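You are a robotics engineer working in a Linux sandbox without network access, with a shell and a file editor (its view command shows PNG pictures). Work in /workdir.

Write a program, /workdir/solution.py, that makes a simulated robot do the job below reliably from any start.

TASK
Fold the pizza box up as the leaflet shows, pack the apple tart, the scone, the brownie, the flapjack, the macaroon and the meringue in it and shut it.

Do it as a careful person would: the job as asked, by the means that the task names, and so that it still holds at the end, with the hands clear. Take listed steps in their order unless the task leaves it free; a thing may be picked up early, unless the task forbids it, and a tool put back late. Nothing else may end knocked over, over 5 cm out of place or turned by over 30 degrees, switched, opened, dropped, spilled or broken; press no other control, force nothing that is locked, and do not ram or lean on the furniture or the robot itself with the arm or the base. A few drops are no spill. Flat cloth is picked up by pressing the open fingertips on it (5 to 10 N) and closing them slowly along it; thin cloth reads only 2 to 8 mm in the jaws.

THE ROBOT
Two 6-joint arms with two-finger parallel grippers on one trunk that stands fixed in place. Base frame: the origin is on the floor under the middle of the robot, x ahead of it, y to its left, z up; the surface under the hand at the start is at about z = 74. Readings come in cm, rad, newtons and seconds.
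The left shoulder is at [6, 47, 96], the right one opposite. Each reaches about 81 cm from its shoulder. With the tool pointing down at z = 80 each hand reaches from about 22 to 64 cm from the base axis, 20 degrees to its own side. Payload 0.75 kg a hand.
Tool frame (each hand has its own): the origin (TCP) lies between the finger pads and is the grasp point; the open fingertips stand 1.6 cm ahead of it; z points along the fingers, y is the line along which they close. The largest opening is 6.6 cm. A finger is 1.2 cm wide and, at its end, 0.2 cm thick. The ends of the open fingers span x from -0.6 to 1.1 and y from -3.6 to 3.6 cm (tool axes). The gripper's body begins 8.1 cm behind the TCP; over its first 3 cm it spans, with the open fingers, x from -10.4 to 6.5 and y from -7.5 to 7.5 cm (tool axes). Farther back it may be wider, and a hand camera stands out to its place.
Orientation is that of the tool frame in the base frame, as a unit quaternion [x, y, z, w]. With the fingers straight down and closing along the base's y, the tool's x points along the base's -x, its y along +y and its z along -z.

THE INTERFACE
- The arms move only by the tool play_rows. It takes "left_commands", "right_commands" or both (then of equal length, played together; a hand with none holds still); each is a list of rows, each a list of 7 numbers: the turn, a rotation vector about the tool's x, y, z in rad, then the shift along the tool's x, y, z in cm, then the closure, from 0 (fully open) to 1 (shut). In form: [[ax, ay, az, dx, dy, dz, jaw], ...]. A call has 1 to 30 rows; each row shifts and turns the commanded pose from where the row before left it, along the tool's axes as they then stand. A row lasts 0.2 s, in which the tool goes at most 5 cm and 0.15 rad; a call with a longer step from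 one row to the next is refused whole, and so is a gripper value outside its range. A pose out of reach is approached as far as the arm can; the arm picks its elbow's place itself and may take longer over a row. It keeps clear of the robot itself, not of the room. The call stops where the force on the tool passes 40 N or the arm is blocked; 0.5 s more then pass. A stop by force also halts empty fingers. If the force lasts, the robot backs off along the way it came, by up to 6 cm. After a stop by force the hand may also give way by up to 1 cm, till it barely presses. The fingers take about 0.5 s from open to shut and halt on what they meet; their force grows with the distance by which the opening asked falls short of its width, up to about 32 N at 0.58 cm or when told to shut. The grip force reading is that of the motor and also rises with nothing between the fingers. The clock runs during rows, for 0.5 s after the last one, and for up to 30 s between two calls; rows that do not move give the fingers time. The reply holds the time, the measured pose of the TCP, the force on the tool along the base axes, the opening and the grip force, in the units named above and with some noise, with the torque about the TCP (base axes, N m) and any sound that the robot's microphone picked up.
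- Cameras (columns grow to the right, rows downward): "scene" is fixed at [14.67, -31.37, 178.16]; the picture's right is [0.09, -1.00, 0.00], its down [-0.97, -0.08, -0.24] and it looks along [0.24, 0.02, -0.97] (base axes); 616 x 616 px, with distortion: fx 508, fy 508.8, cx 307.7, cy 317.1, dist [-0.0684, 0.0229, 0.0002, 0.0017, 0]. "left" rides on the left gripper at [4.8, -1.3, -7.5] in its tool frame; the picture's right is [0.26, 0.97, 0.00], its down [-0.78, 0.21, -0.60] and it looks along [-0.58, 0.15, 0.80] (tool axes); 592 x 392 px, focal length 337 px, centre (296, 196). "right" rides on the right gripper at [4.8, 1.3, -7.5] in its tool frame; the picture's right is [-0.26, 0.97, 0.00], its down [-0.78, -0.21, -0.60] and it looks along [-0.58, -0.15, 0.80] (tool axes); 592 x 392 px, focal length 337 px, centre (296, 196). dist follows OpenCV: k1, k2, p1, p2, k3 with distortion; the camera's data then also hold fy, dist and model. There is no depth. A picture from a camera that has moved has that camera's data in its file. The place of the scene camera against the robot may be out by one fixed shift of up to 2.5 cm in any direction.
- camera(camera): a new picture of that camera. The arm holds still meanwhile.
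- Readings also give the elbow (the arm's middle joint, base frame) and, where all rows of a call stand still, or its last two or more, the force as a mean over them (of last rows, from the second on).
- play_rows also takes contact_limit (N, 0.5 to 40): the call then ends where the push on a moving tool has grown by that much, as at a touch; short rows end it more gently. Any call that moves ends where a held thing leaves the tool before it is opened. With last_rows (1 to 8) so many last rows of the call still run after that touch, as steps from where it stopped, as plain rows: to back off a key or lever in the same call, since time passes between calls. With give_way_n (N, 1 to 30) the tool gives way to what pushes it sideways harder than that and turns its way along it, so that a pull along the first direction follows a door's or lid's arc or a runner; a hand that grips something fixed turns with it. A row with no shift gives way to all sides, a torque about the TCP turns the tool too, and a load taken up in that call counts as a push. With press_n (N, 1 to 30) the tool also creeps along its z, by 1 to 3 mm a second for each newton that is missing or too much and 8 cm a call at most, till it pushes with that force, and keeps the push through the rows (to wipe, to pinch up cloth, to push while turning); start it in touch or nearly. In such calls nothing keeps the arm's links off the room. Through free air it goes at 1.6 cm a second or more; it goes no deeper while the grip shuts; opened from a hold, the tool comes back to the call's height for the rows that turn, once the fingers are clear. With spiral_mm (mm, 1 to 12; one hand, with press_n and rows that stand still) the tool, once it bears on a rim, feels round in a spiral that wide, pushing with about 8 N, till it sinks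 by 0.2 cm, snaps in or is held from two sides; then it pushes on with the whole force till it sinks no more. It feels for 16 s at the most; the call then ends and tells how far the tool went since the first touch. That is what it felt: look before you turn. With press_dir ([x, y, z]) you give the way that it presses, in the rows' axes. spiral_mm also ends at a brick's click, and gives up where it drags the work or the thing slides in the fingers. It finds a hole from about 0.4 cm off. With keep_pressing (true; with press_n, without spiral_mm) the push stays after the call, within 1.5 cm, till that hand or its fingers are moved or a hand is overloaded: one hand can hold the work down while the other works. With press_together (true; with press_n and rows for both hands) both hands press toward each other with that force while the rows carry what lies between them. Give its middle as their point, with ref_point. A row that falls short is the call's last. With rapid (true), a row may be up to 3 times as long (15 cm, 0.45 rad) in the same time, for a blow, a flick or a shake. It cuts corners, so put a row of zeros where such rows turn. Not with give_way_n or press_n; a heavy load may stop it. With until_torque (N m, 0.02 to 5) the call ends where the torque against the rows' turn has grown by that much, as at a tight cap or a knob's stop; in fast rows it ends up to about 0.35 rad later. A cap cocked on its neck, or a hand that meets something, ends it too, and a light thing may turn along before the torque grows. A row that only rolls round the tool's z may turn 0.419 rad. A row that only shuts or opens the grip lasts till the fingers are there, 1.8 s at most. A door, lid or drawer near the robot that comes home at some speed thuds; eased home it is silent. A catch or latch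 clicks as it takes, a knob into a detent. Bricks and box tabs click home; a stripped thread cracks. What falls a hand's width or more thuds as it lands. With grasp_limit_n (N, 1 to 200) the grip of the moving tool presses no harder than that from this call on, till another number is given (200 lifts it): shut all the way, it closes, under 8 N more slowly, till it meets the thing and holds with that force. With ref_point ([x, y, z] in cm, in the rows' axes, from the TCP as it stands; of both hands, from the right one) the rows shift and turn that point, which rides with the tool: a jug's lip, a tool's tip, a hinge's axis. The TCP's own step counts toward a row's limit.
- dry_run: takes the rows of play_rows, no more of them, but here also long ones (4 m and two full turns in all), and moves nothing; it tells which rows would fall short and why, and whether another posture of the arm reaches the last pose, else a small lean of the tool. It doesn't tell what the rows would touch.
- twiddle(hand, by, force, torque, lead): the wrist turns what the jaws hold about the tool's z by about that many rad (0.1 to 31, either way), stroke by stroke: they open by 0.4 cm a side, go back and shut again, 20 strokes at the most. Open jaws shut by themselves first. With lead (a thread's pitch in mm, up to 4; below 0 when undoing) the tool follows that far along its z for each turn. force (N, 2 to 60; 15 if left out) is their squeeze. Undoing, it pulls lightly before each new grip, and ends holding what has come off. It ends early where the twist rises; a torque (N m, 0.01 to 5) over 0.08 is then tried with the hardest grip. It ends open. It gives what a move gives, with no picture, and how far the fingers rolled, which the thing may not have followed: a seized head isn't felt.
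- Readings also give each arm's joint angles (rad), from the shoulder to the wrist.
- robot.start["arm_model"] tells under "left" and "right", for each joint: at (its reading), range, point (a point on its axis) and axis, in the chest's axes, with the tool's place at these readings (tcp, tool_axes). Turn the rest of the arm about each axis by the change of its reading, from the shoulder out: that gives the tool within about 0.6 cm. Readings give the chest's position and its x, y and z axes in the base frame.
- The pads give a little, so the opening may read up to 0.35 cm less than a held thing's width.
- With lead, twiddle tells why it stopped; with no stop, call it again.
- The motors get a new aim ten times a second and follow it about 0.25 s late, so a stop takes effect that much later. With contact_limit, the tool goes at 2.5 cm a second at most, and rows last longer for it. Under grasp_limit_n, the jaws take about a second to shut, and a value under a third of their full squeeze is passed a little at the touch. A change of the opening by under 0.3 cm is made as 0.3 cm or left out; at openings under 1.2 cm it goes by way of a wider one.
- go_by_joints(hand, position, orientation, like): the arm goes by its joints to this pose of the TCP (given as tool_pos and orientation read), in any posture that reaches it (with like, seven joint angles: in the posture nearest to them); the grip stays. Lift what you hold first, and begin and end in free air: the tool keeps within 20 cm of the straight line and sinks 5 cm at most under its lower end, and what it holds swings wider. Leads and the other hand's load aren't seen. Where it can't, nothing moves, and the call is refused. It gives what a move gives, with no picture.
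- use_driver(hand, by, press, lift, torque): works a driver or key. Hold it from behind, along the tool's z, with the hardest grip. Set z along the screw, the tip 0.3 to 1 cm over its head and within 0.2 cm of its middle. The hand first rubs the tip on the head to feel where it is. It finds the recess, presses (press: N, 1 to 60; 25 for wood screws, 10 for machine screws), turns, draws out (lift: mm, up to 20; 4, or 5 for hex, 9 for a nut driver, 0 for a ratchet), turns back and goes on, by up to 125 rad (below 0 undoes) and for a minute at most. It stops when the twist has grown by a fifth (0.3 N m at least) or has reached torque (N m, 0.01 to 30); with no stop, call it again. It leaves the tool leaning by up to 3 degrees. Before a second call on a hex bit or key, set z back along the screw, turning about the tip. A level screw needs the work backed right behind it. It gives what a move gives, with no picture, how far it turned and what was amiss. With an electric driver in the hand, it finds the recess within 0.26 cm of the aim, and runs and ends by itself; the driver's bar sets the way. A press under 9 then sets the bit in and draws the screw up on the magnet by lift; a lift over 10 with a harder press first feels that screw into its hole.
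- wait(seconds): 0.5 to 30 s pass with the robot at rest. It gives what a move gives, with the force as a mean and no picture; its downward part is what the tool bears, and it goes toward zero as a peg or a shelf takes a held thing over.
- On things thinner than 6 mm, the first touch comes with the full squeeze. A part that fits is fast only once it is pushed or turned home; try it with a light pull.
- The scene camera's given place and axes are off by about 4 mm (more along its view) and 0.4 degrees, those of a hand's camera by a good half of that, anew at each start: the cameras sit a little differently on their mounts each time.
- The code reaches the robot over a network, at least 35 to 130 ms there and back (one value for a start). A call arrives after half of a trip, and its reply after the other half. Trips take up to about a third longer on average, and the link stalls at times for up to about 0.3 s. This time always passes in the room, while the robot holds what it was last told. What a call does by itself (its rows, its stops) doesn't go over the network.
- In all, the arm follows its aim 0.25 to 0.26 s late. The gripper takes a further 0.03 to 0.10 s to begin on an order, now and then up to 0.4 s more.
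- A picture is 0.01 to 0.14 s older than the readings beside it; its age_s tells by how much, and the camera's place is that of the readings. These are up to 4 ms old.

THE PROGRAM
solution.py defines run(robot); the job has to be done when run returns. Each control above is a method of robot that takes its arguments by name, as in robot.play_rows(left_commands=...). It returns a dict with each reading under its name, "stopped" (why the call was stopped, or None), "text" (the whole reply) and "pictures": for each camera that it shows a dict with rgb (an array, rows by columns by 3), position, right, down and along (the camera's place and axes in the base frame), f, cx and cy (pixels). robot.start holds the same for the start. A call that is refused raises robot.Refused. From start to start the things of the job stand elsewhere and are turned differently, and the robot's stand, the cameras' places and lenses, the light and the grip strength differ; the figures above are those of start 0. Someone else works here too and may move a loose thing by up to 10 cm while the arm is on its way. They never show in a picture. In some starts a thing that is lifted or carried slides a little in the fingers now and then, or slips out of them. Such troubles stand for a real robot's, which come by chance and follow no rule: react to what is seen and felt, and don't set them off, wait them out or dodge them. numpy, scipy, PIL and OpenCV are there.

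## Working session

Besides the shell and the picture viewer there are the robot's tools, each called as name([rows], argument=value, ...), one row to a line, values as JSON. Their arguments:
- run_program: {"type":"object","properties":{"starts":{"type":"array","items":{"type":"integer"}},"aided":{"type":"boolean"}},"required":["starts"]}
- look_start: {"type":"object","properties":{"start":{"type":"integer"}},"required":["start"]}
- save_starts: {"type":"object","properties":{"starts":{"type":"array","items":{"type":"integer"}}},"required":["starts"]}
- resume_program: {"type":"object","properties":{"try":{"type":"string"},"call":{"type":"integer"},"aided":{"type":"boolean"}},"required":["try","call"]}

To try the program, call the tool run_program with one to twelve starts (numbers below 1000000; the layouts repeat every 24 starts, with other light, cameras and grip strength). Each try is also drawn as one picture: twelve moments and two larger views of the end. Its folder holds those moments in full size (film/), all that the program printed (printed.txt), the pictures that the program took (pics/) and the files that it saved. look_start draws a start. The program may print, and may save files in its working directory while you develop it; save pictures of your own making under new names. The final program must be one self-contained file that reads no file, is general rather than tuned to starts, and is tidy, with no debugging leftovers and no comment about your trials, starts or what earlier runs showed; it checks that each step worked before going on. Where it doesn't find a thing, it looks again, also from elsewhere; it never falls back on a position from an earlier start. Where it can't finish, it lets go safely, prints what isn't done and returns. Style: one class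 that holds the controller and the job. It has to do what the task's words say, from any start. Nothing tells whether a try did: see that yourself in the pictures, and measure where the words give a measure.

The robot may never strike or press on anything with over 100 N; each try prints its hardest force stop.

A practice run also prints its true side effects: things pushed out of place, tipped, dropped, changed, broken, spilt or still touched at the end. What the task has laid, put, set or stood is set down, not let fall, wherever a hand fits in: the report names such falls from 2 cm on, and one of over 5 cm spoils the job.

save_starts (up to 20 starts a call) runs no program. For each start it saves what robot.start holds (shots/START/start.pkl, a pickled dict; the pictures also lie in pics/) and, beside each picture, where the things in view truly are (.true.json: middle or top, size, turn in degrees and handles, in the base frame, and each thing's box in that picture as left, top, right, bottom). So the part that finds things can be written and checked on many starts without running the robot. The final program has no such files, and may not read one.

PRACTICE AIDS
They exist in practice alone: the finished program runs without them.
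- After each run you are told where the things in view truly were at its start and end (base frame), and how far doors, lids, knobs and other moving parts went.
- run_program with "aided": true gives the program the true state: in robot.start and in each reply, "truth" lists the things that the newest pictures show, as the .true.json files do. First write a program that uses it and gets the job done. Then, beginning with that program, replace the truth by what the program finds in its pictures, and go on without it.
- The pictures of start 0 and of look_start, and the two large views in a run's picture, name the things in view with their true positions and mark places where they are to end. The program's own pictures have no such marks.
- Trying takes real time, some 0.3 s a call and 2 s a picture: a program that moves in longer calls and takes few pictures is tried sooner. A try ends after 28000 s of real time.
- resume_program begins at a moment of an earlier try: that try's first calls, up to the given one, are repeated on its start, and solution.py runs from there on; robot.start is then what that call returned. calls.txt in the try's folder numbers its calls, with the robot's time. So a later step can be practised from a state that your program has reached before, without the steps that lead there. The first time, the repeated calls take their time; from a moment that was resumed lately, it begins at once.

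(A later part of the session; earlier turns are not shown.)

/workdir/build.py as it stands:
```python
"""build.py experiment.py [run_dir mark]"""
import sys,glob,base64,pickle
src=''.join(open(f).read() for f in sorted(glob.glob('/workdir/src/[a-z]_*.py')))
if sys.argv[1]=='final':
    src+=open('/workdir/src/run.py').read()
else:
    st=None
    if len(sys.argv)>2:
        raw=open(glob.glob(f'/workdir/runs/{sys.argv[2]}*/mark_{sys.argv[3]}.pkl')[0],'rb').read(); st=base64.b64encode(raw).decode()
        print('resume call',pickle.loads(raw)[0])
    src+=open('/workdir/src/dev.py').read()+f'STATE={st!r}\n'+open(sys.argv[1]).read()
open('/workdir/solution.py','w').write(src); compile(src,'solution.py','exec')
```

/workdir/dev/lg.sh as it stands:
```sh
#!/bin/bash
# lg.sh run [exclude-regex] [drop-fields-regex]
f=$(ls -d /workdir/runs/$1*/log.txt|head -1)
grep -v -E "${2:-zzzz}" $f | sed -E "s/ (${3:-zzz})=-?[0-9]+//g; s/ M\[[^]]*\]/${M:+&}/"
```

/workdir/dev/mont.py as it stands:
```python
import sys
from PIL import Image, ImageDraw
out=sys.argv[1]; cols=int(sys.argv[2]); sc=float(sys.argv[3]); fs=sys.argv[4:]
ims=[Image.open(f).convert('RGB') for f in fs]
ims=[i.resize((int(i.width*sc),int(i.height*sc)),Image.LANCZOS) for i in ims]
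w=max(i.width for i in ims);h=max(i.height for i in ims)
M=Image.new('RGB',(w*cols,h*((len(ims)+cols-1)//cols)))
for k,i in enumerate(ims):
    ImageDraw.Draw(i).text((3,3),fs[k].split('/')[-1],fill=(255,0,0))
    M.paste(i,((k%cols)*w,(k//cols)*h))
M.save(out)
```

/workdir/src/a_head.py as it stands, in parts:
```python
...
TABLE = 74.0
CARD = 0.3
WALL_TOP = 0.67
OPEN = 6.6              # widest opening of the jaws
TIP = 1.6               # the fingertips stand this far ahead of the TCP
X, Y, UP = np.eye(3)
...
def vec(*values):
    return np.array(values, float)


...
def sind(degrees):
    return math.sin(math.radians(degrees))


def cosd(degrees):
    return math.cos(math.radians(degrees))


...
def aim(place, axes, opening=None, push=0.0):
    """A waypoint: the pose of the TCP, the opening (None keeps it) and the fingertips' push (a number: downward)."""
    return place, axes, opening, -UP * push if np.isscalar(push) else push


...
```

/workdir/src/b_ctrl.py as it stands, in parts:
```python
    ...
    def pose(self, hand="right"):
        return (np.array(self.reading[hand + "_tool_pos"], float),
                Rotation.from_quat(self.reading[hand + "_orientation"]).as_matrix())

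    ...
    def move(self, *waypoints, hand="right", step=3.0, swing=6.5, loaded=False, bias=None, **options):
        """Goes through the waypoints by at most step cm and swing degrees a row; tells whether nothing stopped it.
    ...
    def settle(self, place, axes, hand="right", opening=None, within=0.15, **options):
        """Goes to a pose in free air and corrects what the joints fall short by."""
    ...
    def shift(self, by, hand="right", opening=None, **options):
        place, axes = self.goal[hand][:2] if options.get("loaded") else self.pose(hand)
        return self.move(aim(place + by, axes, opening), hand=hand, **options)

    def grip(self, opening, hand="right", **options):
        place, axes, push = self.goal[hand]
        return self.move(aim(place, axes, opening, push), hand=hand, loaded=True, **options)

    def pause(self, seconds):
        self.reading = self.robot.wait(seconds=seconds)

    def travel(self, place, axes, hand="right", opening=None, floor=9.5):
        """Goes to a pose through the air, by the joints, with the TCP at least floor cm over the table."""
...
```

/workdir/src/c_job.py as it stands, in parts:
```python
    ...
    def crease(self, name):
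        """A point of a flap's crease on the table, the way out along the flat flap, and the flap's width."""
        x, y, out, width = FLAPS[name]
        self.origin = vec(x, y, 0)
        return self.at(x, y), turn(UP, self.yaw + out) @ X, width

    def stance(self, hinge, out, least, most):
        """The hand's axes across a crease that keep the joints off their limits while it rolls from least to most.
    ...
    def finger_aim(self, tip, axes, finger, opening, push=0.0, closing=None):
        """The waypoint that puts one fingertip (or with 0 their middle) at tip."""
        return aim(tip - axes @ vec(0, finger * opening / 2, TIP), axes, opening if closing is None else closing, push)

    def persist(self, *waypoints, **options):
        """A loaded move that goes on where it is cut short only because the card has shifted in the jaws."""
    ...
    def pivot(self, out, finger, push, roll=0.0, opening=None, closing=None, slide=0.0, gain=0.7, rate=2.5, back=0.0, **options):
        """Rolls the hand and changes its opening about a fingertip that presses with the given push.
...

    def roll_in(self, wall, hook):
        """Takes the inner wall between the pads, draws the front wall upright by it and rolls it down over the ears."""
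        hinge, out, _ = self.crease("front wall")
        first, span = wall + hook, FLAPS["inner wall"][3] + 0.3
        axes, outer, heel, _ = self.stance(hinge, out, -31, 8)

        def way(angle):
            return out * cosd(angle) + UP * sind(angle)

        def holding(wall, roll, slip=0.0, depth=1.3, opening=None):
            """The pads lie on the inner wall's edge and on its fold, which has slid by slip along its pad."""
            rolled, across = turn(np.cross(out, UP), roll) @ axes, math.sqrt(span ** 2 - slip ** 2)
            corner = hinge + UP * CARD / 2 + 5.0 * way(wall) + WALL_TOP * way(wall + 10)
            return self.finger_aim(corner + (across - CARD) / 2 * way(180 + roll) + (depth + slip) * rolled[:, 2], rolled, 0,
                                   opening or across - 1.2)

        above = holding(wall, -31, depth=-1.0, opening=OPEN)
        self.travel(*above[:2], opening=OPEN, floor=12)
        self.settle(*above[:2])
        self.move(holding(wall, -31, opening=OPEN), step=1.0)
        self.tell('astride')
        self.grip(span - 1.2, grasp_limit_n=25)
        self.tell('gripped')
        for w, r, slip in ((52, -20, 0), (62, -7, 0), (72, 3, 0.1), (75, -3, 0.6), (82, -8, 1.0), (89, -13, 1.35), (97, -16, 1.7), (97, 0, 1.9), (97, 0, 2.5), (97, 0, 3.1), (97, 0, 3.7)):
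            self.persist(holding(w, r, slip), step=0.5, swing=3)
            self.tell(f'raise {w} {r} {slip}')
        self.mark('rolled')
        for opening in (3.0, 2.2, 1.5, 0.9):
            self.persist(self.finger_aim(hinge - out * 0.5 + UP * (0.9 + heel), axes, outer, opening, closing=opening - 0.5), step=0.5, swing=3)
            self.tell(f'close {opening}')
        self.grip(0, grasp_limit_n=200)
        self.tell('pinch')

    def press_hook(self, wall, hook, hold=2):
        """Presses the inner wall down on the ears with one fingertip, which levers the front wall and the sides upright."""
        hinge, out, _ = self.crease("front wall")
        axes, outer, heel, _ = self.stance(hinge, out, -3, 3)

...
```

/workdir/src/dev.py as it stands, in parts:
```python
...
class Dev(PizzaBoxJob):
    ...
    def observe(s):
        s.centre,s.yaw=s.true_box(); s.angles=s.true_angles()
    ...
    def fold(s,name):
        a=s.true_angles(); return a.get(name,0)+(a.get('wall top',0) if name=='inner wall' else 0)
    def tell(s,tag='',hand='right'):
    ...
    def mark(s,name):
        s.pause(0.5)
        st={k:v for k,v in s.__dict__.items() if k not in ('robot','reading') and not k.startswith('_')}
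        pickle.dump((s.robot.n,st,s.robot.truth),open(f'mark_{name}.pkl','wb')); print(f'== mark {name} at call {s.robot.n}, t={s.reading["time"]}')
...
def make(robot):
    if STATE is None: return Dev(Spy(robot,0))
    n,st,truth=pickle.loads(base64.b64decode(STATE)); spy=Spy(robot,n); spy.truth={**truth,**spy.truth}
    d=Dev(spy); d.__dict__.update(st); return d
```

resume_program(try="runs/043_start9", call=401, aided=true)

```text
start 9: the program ran to its end; ended at 818 s after 29 calls; force stops 0; side effects: bake box front is still touched; bake box inner is still touched; picture: runs/046_start9/film.png
truly, at the start (base frame, cm): pizza box middle [51.5, -33.4, 74.1], turned 176.0 degrees; apple tart middle [40.4, 6.2, 74.9], turned -104.0 degrees; pizza box inside top [51.5, -33.5, 74.3], turned 176.0 degrees; scone middle [38.5, -1.5, 75.2], turned -29.0 degrees; brownie middle [49.2, 6.7, 75.0], turned -88.0 degrees; flapjack middle [49.5, 0.7, 74.9], turned -17.0 degrees; macaroon middle [58.0, 3.3, 75.2], turned -73.0 degrees; meringue middle [53.5, -8.6, 75.2], turned -98.0 degrees; folded green t-shirt middle [45.6, 86.1, 77.0], turned -89.0 degrees; folded blue t-shirt middle [46.1, 86.6, 75.0], turned -91.0 degrees; pizza box right front ear middle [40.2, -19.8, 74.1], turned to -0.0 degrees (shut 90.0, open 0.0); pizza box right side middle [39.4, -32.6, 74.1], turned to 0.0 degrees (shut 90.0, open 0.0); pizza box wall top middle [52.6, -17.9, 74.1], turned to -0.0 degrees (shut 90.0, open 0.0); pizza box inner wall middle [52.7, -15.1, 74.1], turned to 0.0 degrees (shut 90.0, open 0.0); pizza box front wall middle [52.4, -20.7, 74.1], turned to -0.0 degrees (shut 90.0, open 0.0); pizza box right back ear middle [38.6, -45.2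, 74.1], turned to 0.0 degrees (shut 90.0, open 0.0)
truly, at the end (base frame, cm): pizza box middle [42.1, -48.9, 74.1], turned -177.0 degrees; apple tart middle [40.4, 6.2, 74.9], turned -104.0 degrees; pizza box inside top [42.1, -49.1, 74.3], turned -177.0 degrees; scone middle [38.5, -1.5, 75.2], turned -29.0 degrees; brownie middle [49.2, 6.7, 75.0], turned -88.0 degrees; flapjack middle [49.5, 0.7, 74.9], turned -17.0 degrees; macaroon middle [58.0, 3.3, 75.2], turned -73.0 degrees; meringue middle [53.5, -8.6, 75.2], turned -98.0 degrees; pizza box inner wall middle [41.7, -40.6, 77.9], turned to 127.1 degrees (shut 90.0, open 0.0); pizza box wall top middle [41.6, -38.9, 79.5], turned to 12.8 degrees (shut 90.0, open 0.0); pizza box front wall middle [41.6, -38.8, 76.7], turned to 90.7 degrees (shut 90.0, open 0.0); pizza box right side middle [32.6, -49.4, 76.7], turned to 92.0 degrees (shut 90.0, open 0.0); pizza box left side middle [51.7, -48.5, 76.7], turned to 92.0 degrees (shut 90.0, open 0.0); pizza box back wall middle [42.7, -61.6, 74.1], turned to -0.0 degrees (shut 90.0, open 0.0); pizza box right back ear middle [33.1, -62.0, 76.6], turned to -0.9 degrees (shut 90.0, open 0.0); pizza box left back ear middle [52.3, -61.1, 76.6], turned to -0.9 degrees (shut 90.0, open 0.0)
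truly, parts that move: pizza box right front ear turns from 90 (shut) to 0 (open) degrees: -0 at the start, -0 to 117.2 on the way, 95.2 at the end; pizza box right side turns from 90 (shut) to 0 (open) degrees: 0 at the start, 0 to 92.3 on the way, 92 at the end; pizza box wall top turns from 90 (shut) to 0 (open) degrees: -0 at the start, -0 to 12.8 on the way, 12.8 at the end; pizza box inner wall turns from 90 (shut) to 0 (open) degrees: 0 at the start, 0 to 127.1 on the way, 127.1 at the end; pizza box front wall turns from 90 (shut) to 0 (open) degrees: -0 at the start, -0 to 91.2 on the way, 90.7 at the end; pizza box right back ear turns from 90 (shut) to 0 (open) degrees: 0 at the start, -0.9 to 0 on the way, -0.9 at the end; pizza box left side turns from 90 (shut) to 0 (open) degrees: 82.3 at the start, 81.2 to 92.2 on the way, 92 at the end; pizza box back wall turns from 90 (shut) to 0 (open) degrees: -0 at the start, -0 to -0 on the way, -0 at the end
== mark pressed at call 412, t=692.5
```

```bash
cd /workdir && dev/lg.sh 046 push "Ls"
```

```text
406 lead: op 6.58/0 F[1 1 2] [0.1 -0.6 6.7][0.1 -7.2 6.7] box 42.4,-48.6,182.3 Rfe=80 Rs=82 Wt=9 Iw=93 Fw=48
407 lead: op 6.55/0 F[1 1 2] [0. -0.3 6.6][0.1 -6.9 6.6] box 42.4,-48.6,182.3 Rfe=80 Rs=82 Wt=9 Iw=94 Fw=49
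408 lead: op 6.55/0 F[1 2 2] [-0. 0.9 6.2][0. -5.6 6.2] box 42.5,-48.7,182.2 Rfe=82 Rs=81 Wt=9 Iw=100 Fw=54
409 lead: op 6.58/1 F[0 1 7] [-0. 2.5 5.7][-0. -4.1 5.7] box 42.5,-48.7,182.2 Rfe=102 Rs=82 Wt=9 Iw=100 Fw=68
410 lead: op 5.21/1 F[-1 0 8] [-0.1 3.1 5.2][-0. -2.1 5.2] box 42.5,-48.7,182.2 Rfe=111 Rs=88 Wt=10 Iw=103 Fw=74
411 lead: op 4.09/2 F[-3 2 13] [-0.1 3.1 4.8][-0.1 -1. 4.8] box 42.5,-48.8,182.2 Rfe=117 Rs=92 Wt=10 Iw=104 Fw=81
414 wait: op 4.06/8 F[3 1 16] [-0.1 3.2 4.8][-0. -0.9 4.8] box 42.5,-48.8,182.2 Rfe=116 Rs=92 Wt=9 Iw=105 Fw=82
416 wait: op 4.03/8 F[3 0 18] [-0.1 3.3 4.7][-0. -0.8 4.7] box 42.4,-48.8,182.0 Rfe=115 Rs=92 Wt=9 Iw=105 Fw=83
418 wait: op 4.03/7 F[1 0 20] [-0.1 3.4 4.6][-0.1 -0.6 4.6] box 42.4,-48.8,182.2 Rfe=114 Rs=92 Wt=9 Iw=105 Fw=85
420 wait: op 3.98/6 F[2 -1 21] [-0.1 3.6 4.4][-0.1 -0.4 4.4] box 42.4,-48.8,182.2 Rfe=113 Rs=92 Wt=9 Iw=105 Fw=88
422 wait: op 3.95/5 F[3 -1 18] [-0.1 3.8 4.2][-0.1 -0.1 4.1] box 42.4,-48.8,182.2 Rfe=112 Rs=92 Wt=9 Iw=106 Fw=90
424 wait: op 3.86/8 F[4 0 16] [-0. 3.8 4. ][-0. -0.1 4. ] box 42.4,-48.8,182.2 Rfe=109 Rs=92 Wt=9 Iw=108 Fw=91
426 wait: op 3.75/9 F[4 1 16] [-0.1 3.6 3.7][-0.1 -0.1 3.7] box 42.4,-48.8,182.3 Rfe=106 Rs=92 Wt=11 Iw=110 Fw=91
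428 wait: op 3.56/7 F[5 1 14] [-0. 3.4 3.4][-0. -0.1 3.4] box 42.4,-48.8,182.5 Rfe=102 Rs=92 Wt=12 Iw=115 Fw=91
430 wait: op 2.97/3 F[5 2 10] [0.1 2.8 2.8][0.1 -0.1 2.8] box 42.1,-48.9,182.7 Rfe=95 Rs=92 Wt=13 Iw=127 Fw=91
```

```bash
cd /workdir && cp src/c_job.py tmp/c_job_old3.py && python3 - <<'E'
s=open('src/c_job.py').read()
i=s.index('    def roll_in(')
s=s[:i]+'''    def roll_in(self, wall, hook):
        """Rolls the inner wall over the ears: a fingertip leans on it till they give way, the other finger backs the front wall."""
        hinge, out, _ = self.crease("front wall")
        axes, outer, heel, _ = self.stance(hinge, out, -3, 3)

        def way(angle):
            return out * cosd(angle) + UP * sind(angle)

        def leading(wall, slope, opening=OPEN, clear=0.0):
            tip = (hinge + UP * (CARD / 2 + heel) + 5.0 * way(wall) + WALL_TOP * way(wall + 9)
                   + 3.9 * way(slope) + (CARD / 2 + clear) * way(slope - 90))
            return self.finger_aim(tip, axes, -outer, opening)

        def fingertip(finger):
            place, now_axes = self.pose()
            return place + now_axes @ vec(0, finger * self.opening() / 2, TIP)

        above = leading(wall, wall + hook, clear=1.0)
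        self.travel(above[0] + 2 * UP, axes, opening=OPEN, floor=11.5)
        self.settle(*above[:2])
        self.move(leading(wall, wall + hook), leading(wall + 3, 155), leading(62, 170), leading(76, 187), leading(84, 197, 5.2),
                  leading(90, 203, 4.0), step=0.5, loaded=True, grasp_limit_n=10)
        self.tell('led')
        level = fingertip(-outer)[2]
        for _ in range(40):
            self.pivot(out, -outer, -29 * UP, closing=self.opening() - 0.6)
            self.pause(8)
            self.tell('lean')
            if fingertip(-outer)[2] < level - 1.5:
                break
        backing = fingertip(outer)
        for opening, height in ((2.6, 2.2), (2.0, 1.7), (1.4, 1.3), (0.9, 1.2)):
            self.persist(self.finger_aim(vec(*backing[:2], TABLE + height + heel), axes, outer, opening, closing=opening - 0.4), step=0.4, grasp_limit_n=20)
            self.tell(f'close {opening}')
        self.grip(0, grasp_limit_n=200)
        self.tell('pinch')
'''
open('src/c_job.py','w').write(s)
E
cat > tmp/e.py <<'E'
def run(robot):
    d=make(robot); d.observe()
    d.roll_in(d.fold('front wall'),d.fold('inner wall'))
    d.mark('pinched'); d.tell('p')
    d.robot.camera(camera='right')
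    d.grip(2.0); d.tell('open')
    d.grip(4.0); d.tell('open')
    d.shift(6*UP); d.tell('up')
    d.robot.camera(camera='right')
E
python3 build.py tmp/e.py 043 hold2
```

```text
resume call 401
```

resume_program(try="runs/043_start9", call=401, aided=true)

```text
start 9: the program ran to its end; ended at 770 s after 28 calls; force stops 0; side effects: bake box front is still touched; bake box inner is still touched; picture: runs/047_start9/film.png
truly, at the start (base frame, cm): pizza box middle [51.5, -33.4, 74.1], turned 176.0 degrees; apple tart middle [40.4, 6.2, 74.9], turned -104.0 degrees; pizza box inside top [51.5, -33.5, 74.3], turned 176.0 degrees; scone middle [38.5, -1.5, 75.2], turned -29.0 degrees; brownie middle [49.2, 6.7, 75.0], turned -88.0 degrees; flapjack middle [49.5, 0.7, 74.9], turned -17.0 degrees; macaroon middle [58.0, 3.3, 75.2], turned -73.0 degrees; meringue middle [53.5, -8.6, 75.2], turned -98.0 degrees; folded green t-shirt middle [45.6, 86.1, 77.0], turned -89.0 degrees; folded blue t-shirt middle [46.1, 86.6, 75.0], turned -91.0 degrees; pizza box right front ear middle [40.2, -19.8, 74.1], turned to -0.0 degrees (shut 90.0, open 0.0); pizza box right side middle [39.4, -32.6, 74.1], turned to 0.0 degrees (shut 90.0, open 0.0); pizza box wall top middle [52.6, -17.9, 74.1], turned to -0.0 degrees (shut 90.0, open 0.0); pizza box inner wall middle [52.7, -15.1, 74.1], turned to 0.0 degrees (shut 90.0, open 0.0); pizza box front wall middle [52.4, -20.7, 74.1], turned to -0.0 degrees (shut 90.0, open 0.0); pizza box right back ear middle [38.6, -45.2, 74.1], turned to 0.0 degrees (shut 90.0, open 0.0)
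truly, at the end (base frame, cm): pizza box middle [42.8, -47.2, 78.9], turned -177.0 degrees; apple tart middle [40.4, 6.2, 74.9], turned -104.0 degrees; pizza box inside top [42.8, -47.3, 79.0], turned -177.0 degrees; scone middle [38.5, -1.5, 75.2], turned -29.0 degrees; brownie middle [49.2, 6.7, 75.0], turned -88.0 degrees; flapjack middle [49.5, 0.7, 74.9], turned -17.0 degrees; macaroon middle [58.0, 3.3, 75.2], turned -73.0 degrees; meringue middle [53.5, -8.6, 75.2], turned -98.0 degrees; pizza box inner wall middle [42.3, -39.1, 83.7], turned to 102.0 degrees (shut 90.0, open 0.0); pizza box front wall middle [42.2, -37.0, 82.1], turned to 84.2 degrees (shut 90.0, open 0.0); pizza box wall top middle [42.1, -37.1, 84.9], turned to 27.8 degrees (shut 90.0, open 0.0); pizza box right side middle [33.0, -47.9, 81.3], turned to 87.4 degrees (shut 90.0, open 0.0); pizza box left side middle [52.5, -46.8, 81.5], turned to 87.4 degrees (shut 90.0, open 0.0); pizza box back wall middle [43.5, -59.8, 77.9], turned to -2.6 degrees (shut 90.0, open 0.0); pizza box right back ear middle [33.7, -60.5, 80.4], turned to -0.9 degrees (shut 90.0, open 0.0); pizza box left back ear middle [53.3, -59.4, 80.6], turned to -0.9 degrees (shut 90.0, open 0.0)
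truly, parts that move: pizza box right front ear turns from 90 (shut) to 0 (open) degrees: -0 at the start, -0 to 94.6 on the way, 89 at the end; pizza box right side turns from 90 (shut) to 0 (open) degrees: 0 at the start, 0 to 87.7 on the way, 87.4 at the end; pizza box wall top turns from 90 (shut) to 0 (open) degrees: -0 at the start, -0 to 59 on the way, 27.8 at the end; pizza box inner wall turns from 90 (shut) to 0 (open) degrees: 0 at the start, 0 to 126 on the way, 102 at the end; pizza box front wall turns from 90 (shut) to 0 (open) degrees: -0 at the start, -0 to 90.9 on the way, 84.2 at the end; pizza box right back ear turns from 90 (shut) to 0 (open) degrees: 0 at the start, -0.9 to 0 on the way, -0.9 at the end; pizza box left side turns from 90 (shut) to 0 (open) degrees: 82.3 at the start, 82.3 to 92.4 on the way, 87.4 at the end; pizza box back wall turns from 90 (shut) to 0 (open) degrees: -0 at the start, -2.6 to -0 on the way, -2.6 at the end
== mark pinched at call 424, t=764.2
```

```bash
cd /workdir && dev/lg.sh 047 push "Ls"
```

```text
404 led: op 4.12/0 F[-2 1 13] [0.1 3.3 4.8][0.1 -0.8 4.8] box 42.5,-48.7,182.2 Rfe=88 Rs=84 Wt=10 Iw=103 Fw=83
406 lean: op 4.06/9 F[2 0 20] [0.1 3.4 4.7][0.1 -0.6 4.7] box 42.5,-48.7,182.2 Rfe=89 Rs=84 Wt=8 Iw=104 Fw=85
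408 lean: op 4.03/8 F[4 0 22] [0.1 3.7 4.5][0.1 -0.4 4.5] box 42.5,-48.7,182.2 Rfe=89 Rs=84 Wt=7 Iw=105 Fw=88
410 lean: op 4.00/9 F[3 -1 21] [0.1 3.9 4.3][0.1 -0.1 4.3] box 42.5,-48.7,182.0 Rfe=90 Rs=84 Wt=7 Iw=105 Fw=90
412 lean: op 3.95/8 F[4 0 22] [0.1 3.9 4.1][0.1 -0.1 4.1] box 42.5,-48.7,182.0 Rfe=95 Rs=84 Wt=9 Iw=106 Fw=91
414 lean: op 3.86/8 F[3 1 21] [0.1 3.8 3.9][0.1 -0.1 3.9] box 42.4,-48.7,182.2 Rfe=94 Rs=84 Wt=10 Iw=108 Fw=91
416 lean: op 3.70/8 F[6 1 18] [0.1 3.6 3.6][0.1 -0.1 3.6] box 42.4,-48.7,182.2 Rfe=92 Rs=84 Wt=11 Iw=113 Fw=91
418 lean: op 3.25/6 F[6 2 13] [0.2 3.1 3. ][0.2 -0.1 3. ] box 42.2,-48.8,182.5 Rfe=90 Rs=85 Wt=13 Iw=121 Fw=90
419 close 2.6: op 2.83/16 F[-6 -2 15] [0.2 2.8 2.8][0.1 -0.1 2.8] box 42.3,-48.8,182.5 Rfe=90 Rs=85 Wt=17 Iw=124 Fw=91
420 close 2.0: op 1.99/12 F[-8 -1 17] [0. 1.9 2.3][-0. -0.1 2.3] box 42.4,-48.8,182.5 Rfe=90 Rs=86 Wt=32 Iw=126 Fw=90
421 close 1.4: op 1.20/11 F[-4 0 14] [0. 1.1 1.8][0. -0.1 1.8] box 42.5,-48.8,182.6 Rfe=90 Rs=87 Wt=50 Iw=123 Fw=90
422 close 0.9: op 0.84/17 F[-4 -2 13] [0.1 0.8 1.7][0. -0.1 1.7] box 42.5,-48.8,182.5 Rfe=90 Rs=88 Wt=58 Iw=122 Fw=91
423 pinch: op 0.81/32 F[-4 -1 14] [0. 0.7 1.6][0. -0.1 1.7] box 42.5,-48.8,182.6 Rfe=90 Rs=88 Wt=59 Iw=121 Fw=90
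424 p: op 0.81/32 F[-4 -1 15] [0. 0.7 1.6][-0. -0.1 1.7] box 42.5,-48.8,182.6 z74.3 t1 Rfe=90 Rs=88 Wt=59 Iw=120 Fw=90
426 open: op 2.02/0 F[-1 0 1] [0.1 1.9 1.7][0. -0.1 1.7] box 42.5,-48.2,182.6 Rfe=90 Rs=88 Wt=45 Iw=118 Fw=90
427 open: op 4.03/0 F[0 0 0] [0.1 3.5 1.7][-0. -0.5 1.7] box 42.4,-47.7,182.6 Rfe=89 Rs=88 Wt=35 Iw=104 Fw=87
428 up: op 4.09/7 F[0 0 -3] [0.2 3.9 7.1][0.2 -0.2 7.2] box 42.8,-47.2,183.3 z78.9 t4 Rfe=89 Rs=87 Wt=28 Iw=102 Fw=84 Bw=-3
```

```bash
cd /workdir && cat > tmp/e.py <<'E'
def run(robot):
    d=make(robot); d.observe()
    hinge,out,_=d.crease('front wall')
    axes,outer,heel,_=d.stance(hinge,out,-3,3)
    d.pivot(out,outer,0*UP,gain=1); d.tell('eased')
    p,R=d.pose()
    d.move(aim(p-0.4*out,R,2.0),aim(p-1.2*out,R,4.5),aim(p-1.4*out,R,OPEN),step=0.5); d.tell('open')
    d.shift(7*UP,step=1.5); d.tell('up'); d.robot.camera(camera='right')
    d.observe(); hinge,out,_=d.crease('front wall')
    side=np.cross(UP,out)
    axes,outer,heel,_=d.stance(hinge,side,-3,3)
    w=d.fold('front wall'); top=hinge+out*(5*cosd(w)-0.3)+UP*5.9
    mid=axes@vec(0.25,0,0)
    a=d.finger_aim(top-mid+UP*1.0,axes,0,OPEN)
    d.travel(*a[:2],opening=OPEN); d.settle(*a[:2]); d.tell('above'); d.mark('above')
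    d.move(d.finger_aim(top-mid,axes,0,OPEN,4),step=0.4); d.tell('touch')
    for f in (10,18,26,33,33,33):
        d.pivot(out,0,-f*(UP+0.25*out),gain=0.9); d.tell(f'press {f}')
    d.robot.camera(camera='right')
    d.shift(4*UP); d.tell('off'); d.mark('front')
    d.robot.camera(camera='right')
E
python3 build.py tmp/e.py 047 pinched
```

```text
resume call 424
```

resume_program(try="runs/047_start9", call=424, aided=true)

```text
start 9: the program ran to its end; ended at 787 s after 19 calls; force stops 0; side effects: none; picture: runs/048_start9/film.png
truly, at the start (base frame, cm): pizza box middle [51.5, -33.4, 74.1], turned 176.0 degrees; apple tart middle [40.4, 6.2, 74.9], turned -104.0 degrees; pizza box inside top [51.5, -33.5, 74.3], turned 176.0 degrees; scone middle [38.5, -1.5, 75.2], turned -29.0 degrees; brownie middle [49.2, 6.7, 75.0], turned -88.0 degrees; flapjack middle [49.5, 0.7, 74.9], turned -17.0 degrees; macaroon middle [58.0, 3.3, 75.2], turned -73.0 degrees; meringue middle [53.5, -8.6, 75.2], turned -98.0 degrees; folded green t-shirt middle [45.6, 86.1, 77.0], turned -89.0 degrees; folded blue t-shirt middle [46.1, 86.6, 75.0], turned -91.0 degrees; pizza box right front ear middle [40.2, -19.8, 74.1], turned to -0.0 degrees (shut 90.0, open 0.0); pizza box right side middle [39.4, -32.6, 74.1], turned to 0.0 degrees (shut 90.0, open 0.0); pizza box wall top middle [52.6, -17.9, 74.1], turned to -0.0 degrees (shut 90.0, open 0.0); pizza box inner wall middle [52.7, -15.1, 74.1], turned to 0.0 degrees (shut 90.0, open 0.0); pizza box front wall middle [52.4, -20.7, 74.1], turned to -0.0 degrees (shut 90.0, open 0.0); pizza box right back ear middle [38.6, -45.2, 74.1], turned to 0.0 degrees (shut 90.0, open 0.0)
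truly, at the end (base frame, cm): pizza box middle [41.8, -52.5, 74.2], turned -176.0 degrees; apple tart middle [40.4, 6.2, 74.9], turned -104.0 degrees; pizza box inside top [41.8, -52.7, 74.3], turned -176.0 degrees; scone middle [38.5, -1.5, 75.2], turned -29.0 degrees; brownie middle [49.2, 6.7, 75.0], turned -88.0 degrees; flapjack middle [49.5, 0.7, 74.9], turned -17.0 degrees; macaroon middle [58.0, 3.3, 75.2], turned -73.0 degrees; meringue middle [53.5, -8.6, 75.2], turned -98.0 degrees; pizza box inner wall middle [41.0, -40.7, 79.2], turned to 81.9 degrees (shut 90.0, open 0.0); pizza box wall top middle [40.8, -38.6, 77.9], turned to 31.2 degrees (shut 90.0, open 0.0); pizza box front wall middle [41.0, -40.5, 75.8], turned to 42.3 degrees (shut 90.0, open 0.0); pizza box right front ear middle [33.9, -42.6, 77.0], turned to 78.3 degrees (shut 90.0, open 0.0); pizza box right side middle [31.8, -53.2, 76.6], turned to 82.1 degrees (shut 90.0, open 0.0); pizza box left side middle [51.7, -51.8, 76.6], turned to 82.4 degrees (shut 90.0, open 0.0); pizza box back wall middle [42.7, -65.2, 74.2], turned to -0.1 degrees (shut 90.0, open 0.0); pizza box right back ear middle [32.6, -65.8, 76.6], turned to -0.9 degrees (shut 90.0, open 0.0)
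truly, parts that move: pizza box right front ear turns from 90 (shut) to 0 (open) degrees: -0 at the start, -0 to 94.6 on the way, 78.3 at the end; pizza box right side turns from 90 (shut) to 0 (open) degrees: 0 at the start, 0 to 87.8 on the way, 82.1 at the end; pizza box wall top turns from 90 (shut) to 0 (open) degrees: -0 at the start, -0 to 59.1 on the way, 31.2 at the end; pizza box inner wall turns from 90 (shut) to 0 (open) degrees: 0 at the start, 0 to 126 on the way, 81.9 at the end; pizza box front wall turns from 90 (shut) to 0 (open) degrees: -0 at the start, -0 to 90.9 on the way, 42.3 at the end; pizza box right back ear turns from 90 (shut) to 0 (open) degrees: 0 at the start, -0.9 to 0 on the way, -0.9 at the end; pizza box left side turns from 90 (shut) to 0 (open) degrees: 82.3 at the start, 82.3 to 92.4 on the way, 82.4 at the end; pizza box back wall turns from 90 (shut) to 0 (open) degrees: -0 at the start, -2.4 to -0 on the way, -0.1 at the end
== mark above at call 432, t=775.3
== mark front at call 442, t=787.2
```

```bash
cd /workdir && dev/lg.sh 048 push "Ls"; python3 dev/mont.py tmp/m.png 2 1 runs/048*/pics/*.png
```

```text
425 eased: op 0.81/32 F[-3 -1 6] [0. 0.7 1.7][-0. -0.1 1.7] box 42.5,-48.8,182.6 z74.3 t1 Rfe=90 Rs=88 Wt=59 Iw=120 Fw=90
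426 open: op 6.61/0 F[4 0 -3] [0.1 4.2 1.5][0. -2.4 1.5] box 42.5,-49.6,182.9 Rfe=85 Rs=85 Wt=28 Iw=86 Fw=59
427 up: op 6.61/0 F[-1 -1 -2] [-0.1 3.8 8.6][-0.3 -2.8 8.6] box 42.5,-50.1,183.3 Rfe=82 Rs=84 Wt=28 Iw=85 Fw=52
431 above: op 6.61/0 F[-3 0 0] [-3.2 -3. 6.8][3.4 -3. 6.9] box 42.5,-50.1,183.3 Rfe=82 Rs=84 Wt=28 Iw=85 Fw=52
433 touch: op 6.61/0 F[1 0 1] [-3.1 -3.1 5.6][3.5 -3.1 5.7] box 42.5,-50.1,183.3 Rfe=82 Rs=84 Wt=28 Iw=85 Fw=52
434 press 10: op 6.61/0 F[1 1 4] [-2.8 -2.9 5.2][3.8 -2.9 5.3] box 42.5,-50.1,183.3 Rfe=82 Rs=84 Wt=28 Iw=85 Fw=52
435 press 18: op 6.58/0 F[2 4 14] [-2.8 -2.9 5.1][3.8 -2.8 5.3] box 42.5,-50.1,183.3 Rfe=82 Rs=84 Wt=30 Iw=84 Fw=51
436 press 26: op 6.61/0 F[2 6 20] [-2.8 -3. 5.1][3.8 -2.8 5.2] box 42.5,-50.1,183.3 Rfe=82 Rs=84 Wt=32 Iw=82 Fw=50
437 press 33: op 6.61/0 F[2 9 26] [-2.7 -3. 5.1][3.9 -2.8 5.2] box 42.5,-50.1,183.2 z74.3 t1 Rfe=82 Rs=84 Wt=36 Iw=78 Fw=49
438 press 33: op 6.61/0 F[3 10 29] [-2.8 -3.1 5. ][3.8 -2.9 5.1] box 42.5,-50.1,183.3 z74.4 t1 Rfe=82 Rs=84 Wt=39 Iw=76 Fw=48 Bw=-2
439 press 33: op 6.61/0 F[1 10 29] [-2.8 -3.2 4.9][3.8 -3. 5. ] box 42.5,-50.1,183.2 z74.6 t2 Rfe=82 Rs=84 Wt=39 Iw=76 Fw=48 Bw=-2
441 off: op 6.61/0 F[0 0 -2] [-2.4 -3.2 6.5][4.2 -3.5 7. ] box 41.8,-52.5,183.9 Rfe=78 Rs=82 Wt=31 Iw=82 Fw=42
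```

```bash
cd /workdir && dev/lg.sh 035 zzz "Ls|Rs|Lfe|Rfe" | cut -c1-130 | head -48; dev/lg.sh 037 zzz "Ls|Rs|Lfe|Rfe" | cut -c1-130 | sed -n 3,16p
```

```text
210 touch: op 6.61/0 F[-1 0 6] [-0.1 0.3 0.9][-0.1 -6.2 0.1] box 42.5,-45.7,181.6
211 slid: op 6.61/0 F[4 7 6] [-0.1 0.4 0.8][-0.1 -6.2 0.1] box 42.5,-45.7,181.6
219 level -1.0 b -0.60: op 6.44/0 F[0 13 34] [-0.3 0.6 0.1][-0.2 -5.9 0. ] box 42.5,-45.7,181.6
221 pinch b -0.50: op 5.99/18 F[-1 12 29] [-0.3 0.6 0.2][-0.3 -5.4 0.1] box 42.5,-45.7,181.6
222 rolled -0: op 5.99/18 F[0 11 27] [-0.3 0.6 0.2][-0.3 -5.4 0.3] box 42.5,-45.7,181.6 Wt=2
223 rolled 1: op 5.99/18 F[0 12 27] [-0.3 0.6 0.3][-0.3 -5.4 0.5] box 42.5,-45.7,181.6 Wt=2 Iw=2
224 rolled 3: op 5.99/18 F[0 12 29] [-0.4 0.6 0.3][-0.3 -5.4 0.6] box 42.5,-45.7,181.6 Wt=3 Iw=3
225 rolled 5: op 5.96/18 F[-1 11 30] [-0.4 0.6 0.3][-0.4 -5.4 0.9] box 42.5,-45.7,181.8 Wt=4 Iw=5
226 rolled 7: op 5.94/17 F[0 11 28] [-0.5 0.6 0.3][-0.5 -5.3 1.1] box 42.5,-45.7,181.8 Wt=6 Iw=6
227 rolled 10: op 5.94/17 F[-1 11 30] [-0.5 0.7 0.3][-0.5 -5.2 1.5] box 42.5,-45.7,181.8 Wt=8 Iw=8
228 rolled 13: op 5.91/15 F[0 11 28] [-0.6 0.7 0.3][-0.6 -5. 1.8] box 42.5,-45.7,181.8 Wt=10 Iw=10
229 rolled 17: op 5.88/15 F[-2 9 27] [-0.6 0.7 0.4][-0.6 -4.9 2.2] box 42.5,-45.7,181.8 Wt=12 Iw=12
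230 rolled 22: op 5.85/13 F[-2 10 24] [-0.6 0.8 0.4][-0.6 -4.6 2.7] box 42.5,-45.7,181.8 Wt=14 Iw=16
231 rolled 27: op 5.77/10 F[0 10 20] [-0.7 0.9 0.4][-0.7 -4.2 3.2] box 42.5,-45.7,181.8 Wt=15 Iw=22
232 rolled 33: op 5.63/8 F[0 9 21] [-0.7 0.9 0.5][-0.7 -3.8 3.6] box 42.5,-45.7,181.8 Wt=14 Iw=31
233 rolled 39: op 5.52/6 F[0 7 20] [-0.8 0.9 0.5][-0.7 -3.3 4. ] box 42.5,-45.7,181.7 Wt=13 Iw=40
234 rolled 45: op 5.38/5 F[1 8 17] [-0.7 0.9 0.5][-0.7 -2.8 4.4] box 42.5,-45.8,181.7 Wt=12 Iw=48
235 rolled 48: op 5.29/5 F[-1 6 19] [-0.7 1. 0.5][-0.7 -2.5 4.5] box 42.5,-45.8,181.7 Wt=10 Iw=53
238 off: op 6.50/0 F[-1 0 -2] [-0.1 1. 4.1][-0.1 -5.4 4.9] box 42.5,-45.9,181.5 Iw=23
-- inner wall 23.9
243 down: op 6.50/0 F[0 0 7] [0.2 1. 0.2][0.3 -5.5 0.2] box 42.5,-45.9,181.5 Iw=23
244 half: op 2.58/30 F[1 12 23] [0.1 -1.8 1. ][0.1 -4.3 1.1] box 42.7,-46.6,182.7 Iw=38
245 closed: op 2.18/30 F[-5 3 19] [0.1 -1.9 1.4][0.1 -4.1 1.4] box 42.7,-46.6,182.7 Iw=42
246 rolled: op 2.02/32 F[-5 -3 18] [-0.1 -1.2 2. ][-0.1 -3.1 2.7] box 43.4,-46.4,182.9 Wt=3 Iw=62
250 off: op 3.47/0 F[0 -1 -2] [0.3 -2.7 8. ][0.4 -6.2 8. ] box 43.4,-47.3,183.2 Iw=34
-- inner wall 35.699999999999996
256 down: op 6.55/0 F[1 1 14] [0.1 1.1 0.2][0.2 -5.4 0.2] box 43.4,-47.4,183.2 Iw=34
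257 half: op 1.93/9 F[3 2 15] [0.1 1. 0.3][0. -0.9 0.3] box 43.4,-47.2,183.3 Wt=12 Iw=71
258 closed: op 0.67/10 F[-1 1 8] [0.1 -0.2 0.3][0.1 -0.8 0.3] box 43.6,-47.7,183.6 Wt=11 Iw=74
259 rolled: op 0.20/32 F[0 0 4] [-0.3 -0.4 0.7][-0.3 -0.6 0.7] box 43.7,-47.7,183.9 Wt=14 Iw=92
263 off: op 3.53/0 F[-1 0 -3] [0.2 -0.7 6. ][0.1 -4.2 6. ] box 43.8,-48.4,185.1 Iw=52
-- inner wall 52.1
265 astride: op 5.01/0 F[1 1 1] [0. 0.1 2.6][0.1 -4.8 1.5] box 43.8,-48.4,185.1 Iw=52
266 gripped: op 0.20/32 F[4 4 2] [0.1 -1.2 2.4][0.1 -1.4 2.3] box 44.4,-48.3,186.0 Wt=2 Iw=74
267 bent 142.0: op 0.17/32 F[-1 -1 4] [-0.5 1.6 1.7][-0.5 1.5 1.9] box 44.3,-48.2,187.7 Wt=7 Iw=134
270 off: op 2.97/0 F[0 0 -2] [0.2 0.6 6.3][0.1 -2.4 6.2] box 44.3,-48.5,186.8 Iw=76
-- -0.1
276 touch: op 6.58/0 F[-3 0 8] [-0.2 -3.6 1.1][-0.4 -10.2 0.4] box 44.7,-52.3,187.5 z74.3 t1 Wt=-4 Iw=6 Fw=-3
277 slid: op 6.61/1 F[2 6 8] [-0.4 -3.6 1.1][-0.4 -10.2 0.3] box 44.7,-52.3,187.5 z74.3 t1 Wt=-4 Iw=6 Fw=-3
287 level 0.9 b 0.25: op 6.61/1 F[-1 12 25] [-0.5 -3.4 0.3][-0.6 -10. 0.4] box 44.7,-52.4,187.5 Wt=-4 Iw=3
289 pinch b 0.11: op 5.63/8 F[-1 12 27] [-0.6 -3.8 0.2][-0.6 -9.4 0.3] box 44.7,-52.5,187.7
290 rolled -0: op 4.65/0 F[-3 10 35] [-0.6 -4. 0.2][-0.6 -8.6 0.4] box 44.8,-52.6,187.5
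293 off: op 6.58/0 F[0 1 -2] [-0.6 -4.3 4.5][-0.7 -10.8 4.7] box 44.8,-53.0,187.4 Iw=22
-- 0.0
298 touch: op 6.58/0 F[-4 -1 8] [-0.3 -0.1 1.2][-0.3 -6.7 0.4] box 44.9,-52.9,187.3 Wt=-3 Iw=4
299 slid: op 6.61/1 F[-2 5 11] [-0.4 -0.1 1.1][-0.3 -6.7 0.3] box 44.9,-52.9,187.3 Wt=-3 Iw=4
310 level 1.1 b -0.41: op 6.44/0 F[0 12 28] [-0.5 0.1 0.2][-0.4 -6.4 0.3] box 44.8,-53.1,187.1 Wt=-3 Iw=3
312 pinch b -0.51: op 4.62/0 F[-2 8 31] [-0.5 0. 0.3][-0.5 -4.6 0.4] box 44.8,-53.1,187.1 Iw=22
244 slid: op 6.55/2 F[2 6 9] [0. 1.3 0.8][0.1 -5.2 0.1] box 42.5,-45.9,181.5 Iw=23
252 level -0.7 b -0.62: op 6.36/0 F[1 12 27] [-0.1 1.5 0.2][-0. -4.9 0.1] box 42.5,-45.9,181.5 Iw=23
254 pinch b -0.54: op 5.66/9 F[0 11 23] [-0.1 1.5 0.2][-0.1 -4.2 0.1] box 42.5,-45.9,181.5 Iw=24
255 rolled 3: op 5.60/6 F[0 9 25] [-0.2 1.5 0.3][-0.2 -4.1 0.7] box 42.5,-45.9,181.5 Iw=30
256 rolled 9: op 5.46/6 F[-2 9 24] [-0.3 1.6 0.3][-0.2 -3.8 1.3] box 42.5,-46.0,181.5 Wt=3 Iw=37
257 rolled 15: op 5.35/6 F[-3 7 24] [-0.4 1.6 0.4][-0.3 -3.5 1.9] box 42.5,-46.0,181.5 Wt=6 Iw=43
258 rolled 21: op 5.21/5 F[-2 6 19] [-0.4 1.7 0.4][-0.4 -3.1 2.4] box 42.5,-46.0,181.5 Wt=8 Iw=48
259 rolled 27: op 5.01/5 F[0 7 18] [-0.4 1.8 0.4][-0.4 -2.6 2.8] box 42.5,-46.0,181.4 Wt=9 Iw=55
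260 rolled 33: op 4.79/4 F[-2 6 18] [-0.5 1.8 0.5][-0.4 -2.1 3.2] box 42.5,-46.0,181.4 Wt=9 Iw=64
261 rolled 39: op 4.54/4 F[-1 6 17] [-0.5 1.8 0.5][-0.5 -1.6 3.4] box 42.5,-46.0,181.4 Wt=8 Iw=74
262 rolled 45: op 3.72/0 F[-2 3 13] [-0.4 2.3 0.5][-0.5 -0.3 3.2] box 42.5,-46.0,181.4 Wt=8 Iw=94
263 rolled 48: op 2.91/0 F[1 4 10] [-0.4 2.3 0.5][-0.5 0.4 2.6] box 42.4,-46.1,181.6 Wt=9 Iw=106
266 off: op 6.58/0 F[-1 -1 -2] [0.2 2.2 5.5][-0.1 -4.3 6.1] box 42.4,-46.3,181.7 Iw=55
-- inner wall 56.0
```

```bash
cd /workdir; ls; ls runs | tail -8; wc -l src/*.py; cat build.py; cat dev/lg.sh
```

```text
build.py
dev
pics
runs
shots
solution.py
src
start0
tmp
041_start9
042_start9
043_start9
044_start9
045_start9
046_start9
047_start9
048_start9
  133 src/a_head.py
  130 src/b_ctrl.py
  249 src/c_job.py
   68 src/dev.py
  580 total
"""build.py experiment.py [run_dir mark]"""
import sys,glob,base64,pickle
src=''.join(open(f).read() for f in sorted(glob.glob('/workdir/src/[a-z]_*.py')))
if sys.argv[1]=='final':
    src+=open('/workdir/src/run.py').read()
else:
    st=None
    if len(sys.argv)>2:
        raw=open(glob.glob(f'/workdir/runs/{sys.argv[2]}*/mark_{sys.argv[3]}.pkl')[0],'rb').read(); st=base64.b64encode(raw).decode()
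        print('resume call',pickle.loads(raw)[0])
    src+=open('/workdir/src/dev.py').read()+f'STATE={st!r}\n'+open(sys.argv[1]).read()
open('/workdir/solution.py','w').write(src); compile(src,'solution.py','exec')
#!/bin/bash
# lg.sh run [exclude-regex] [drop-fields-regex]
f=$(ls -d /workdir/runs/$1*/log.txt|head -1)
grep -v -E "${2:-zzzz}" $f | sed -E "s/ (${3:-zzz})=-?[0-9]+//g; s/ M\[[^]]*\]/${M:+&}/"
```

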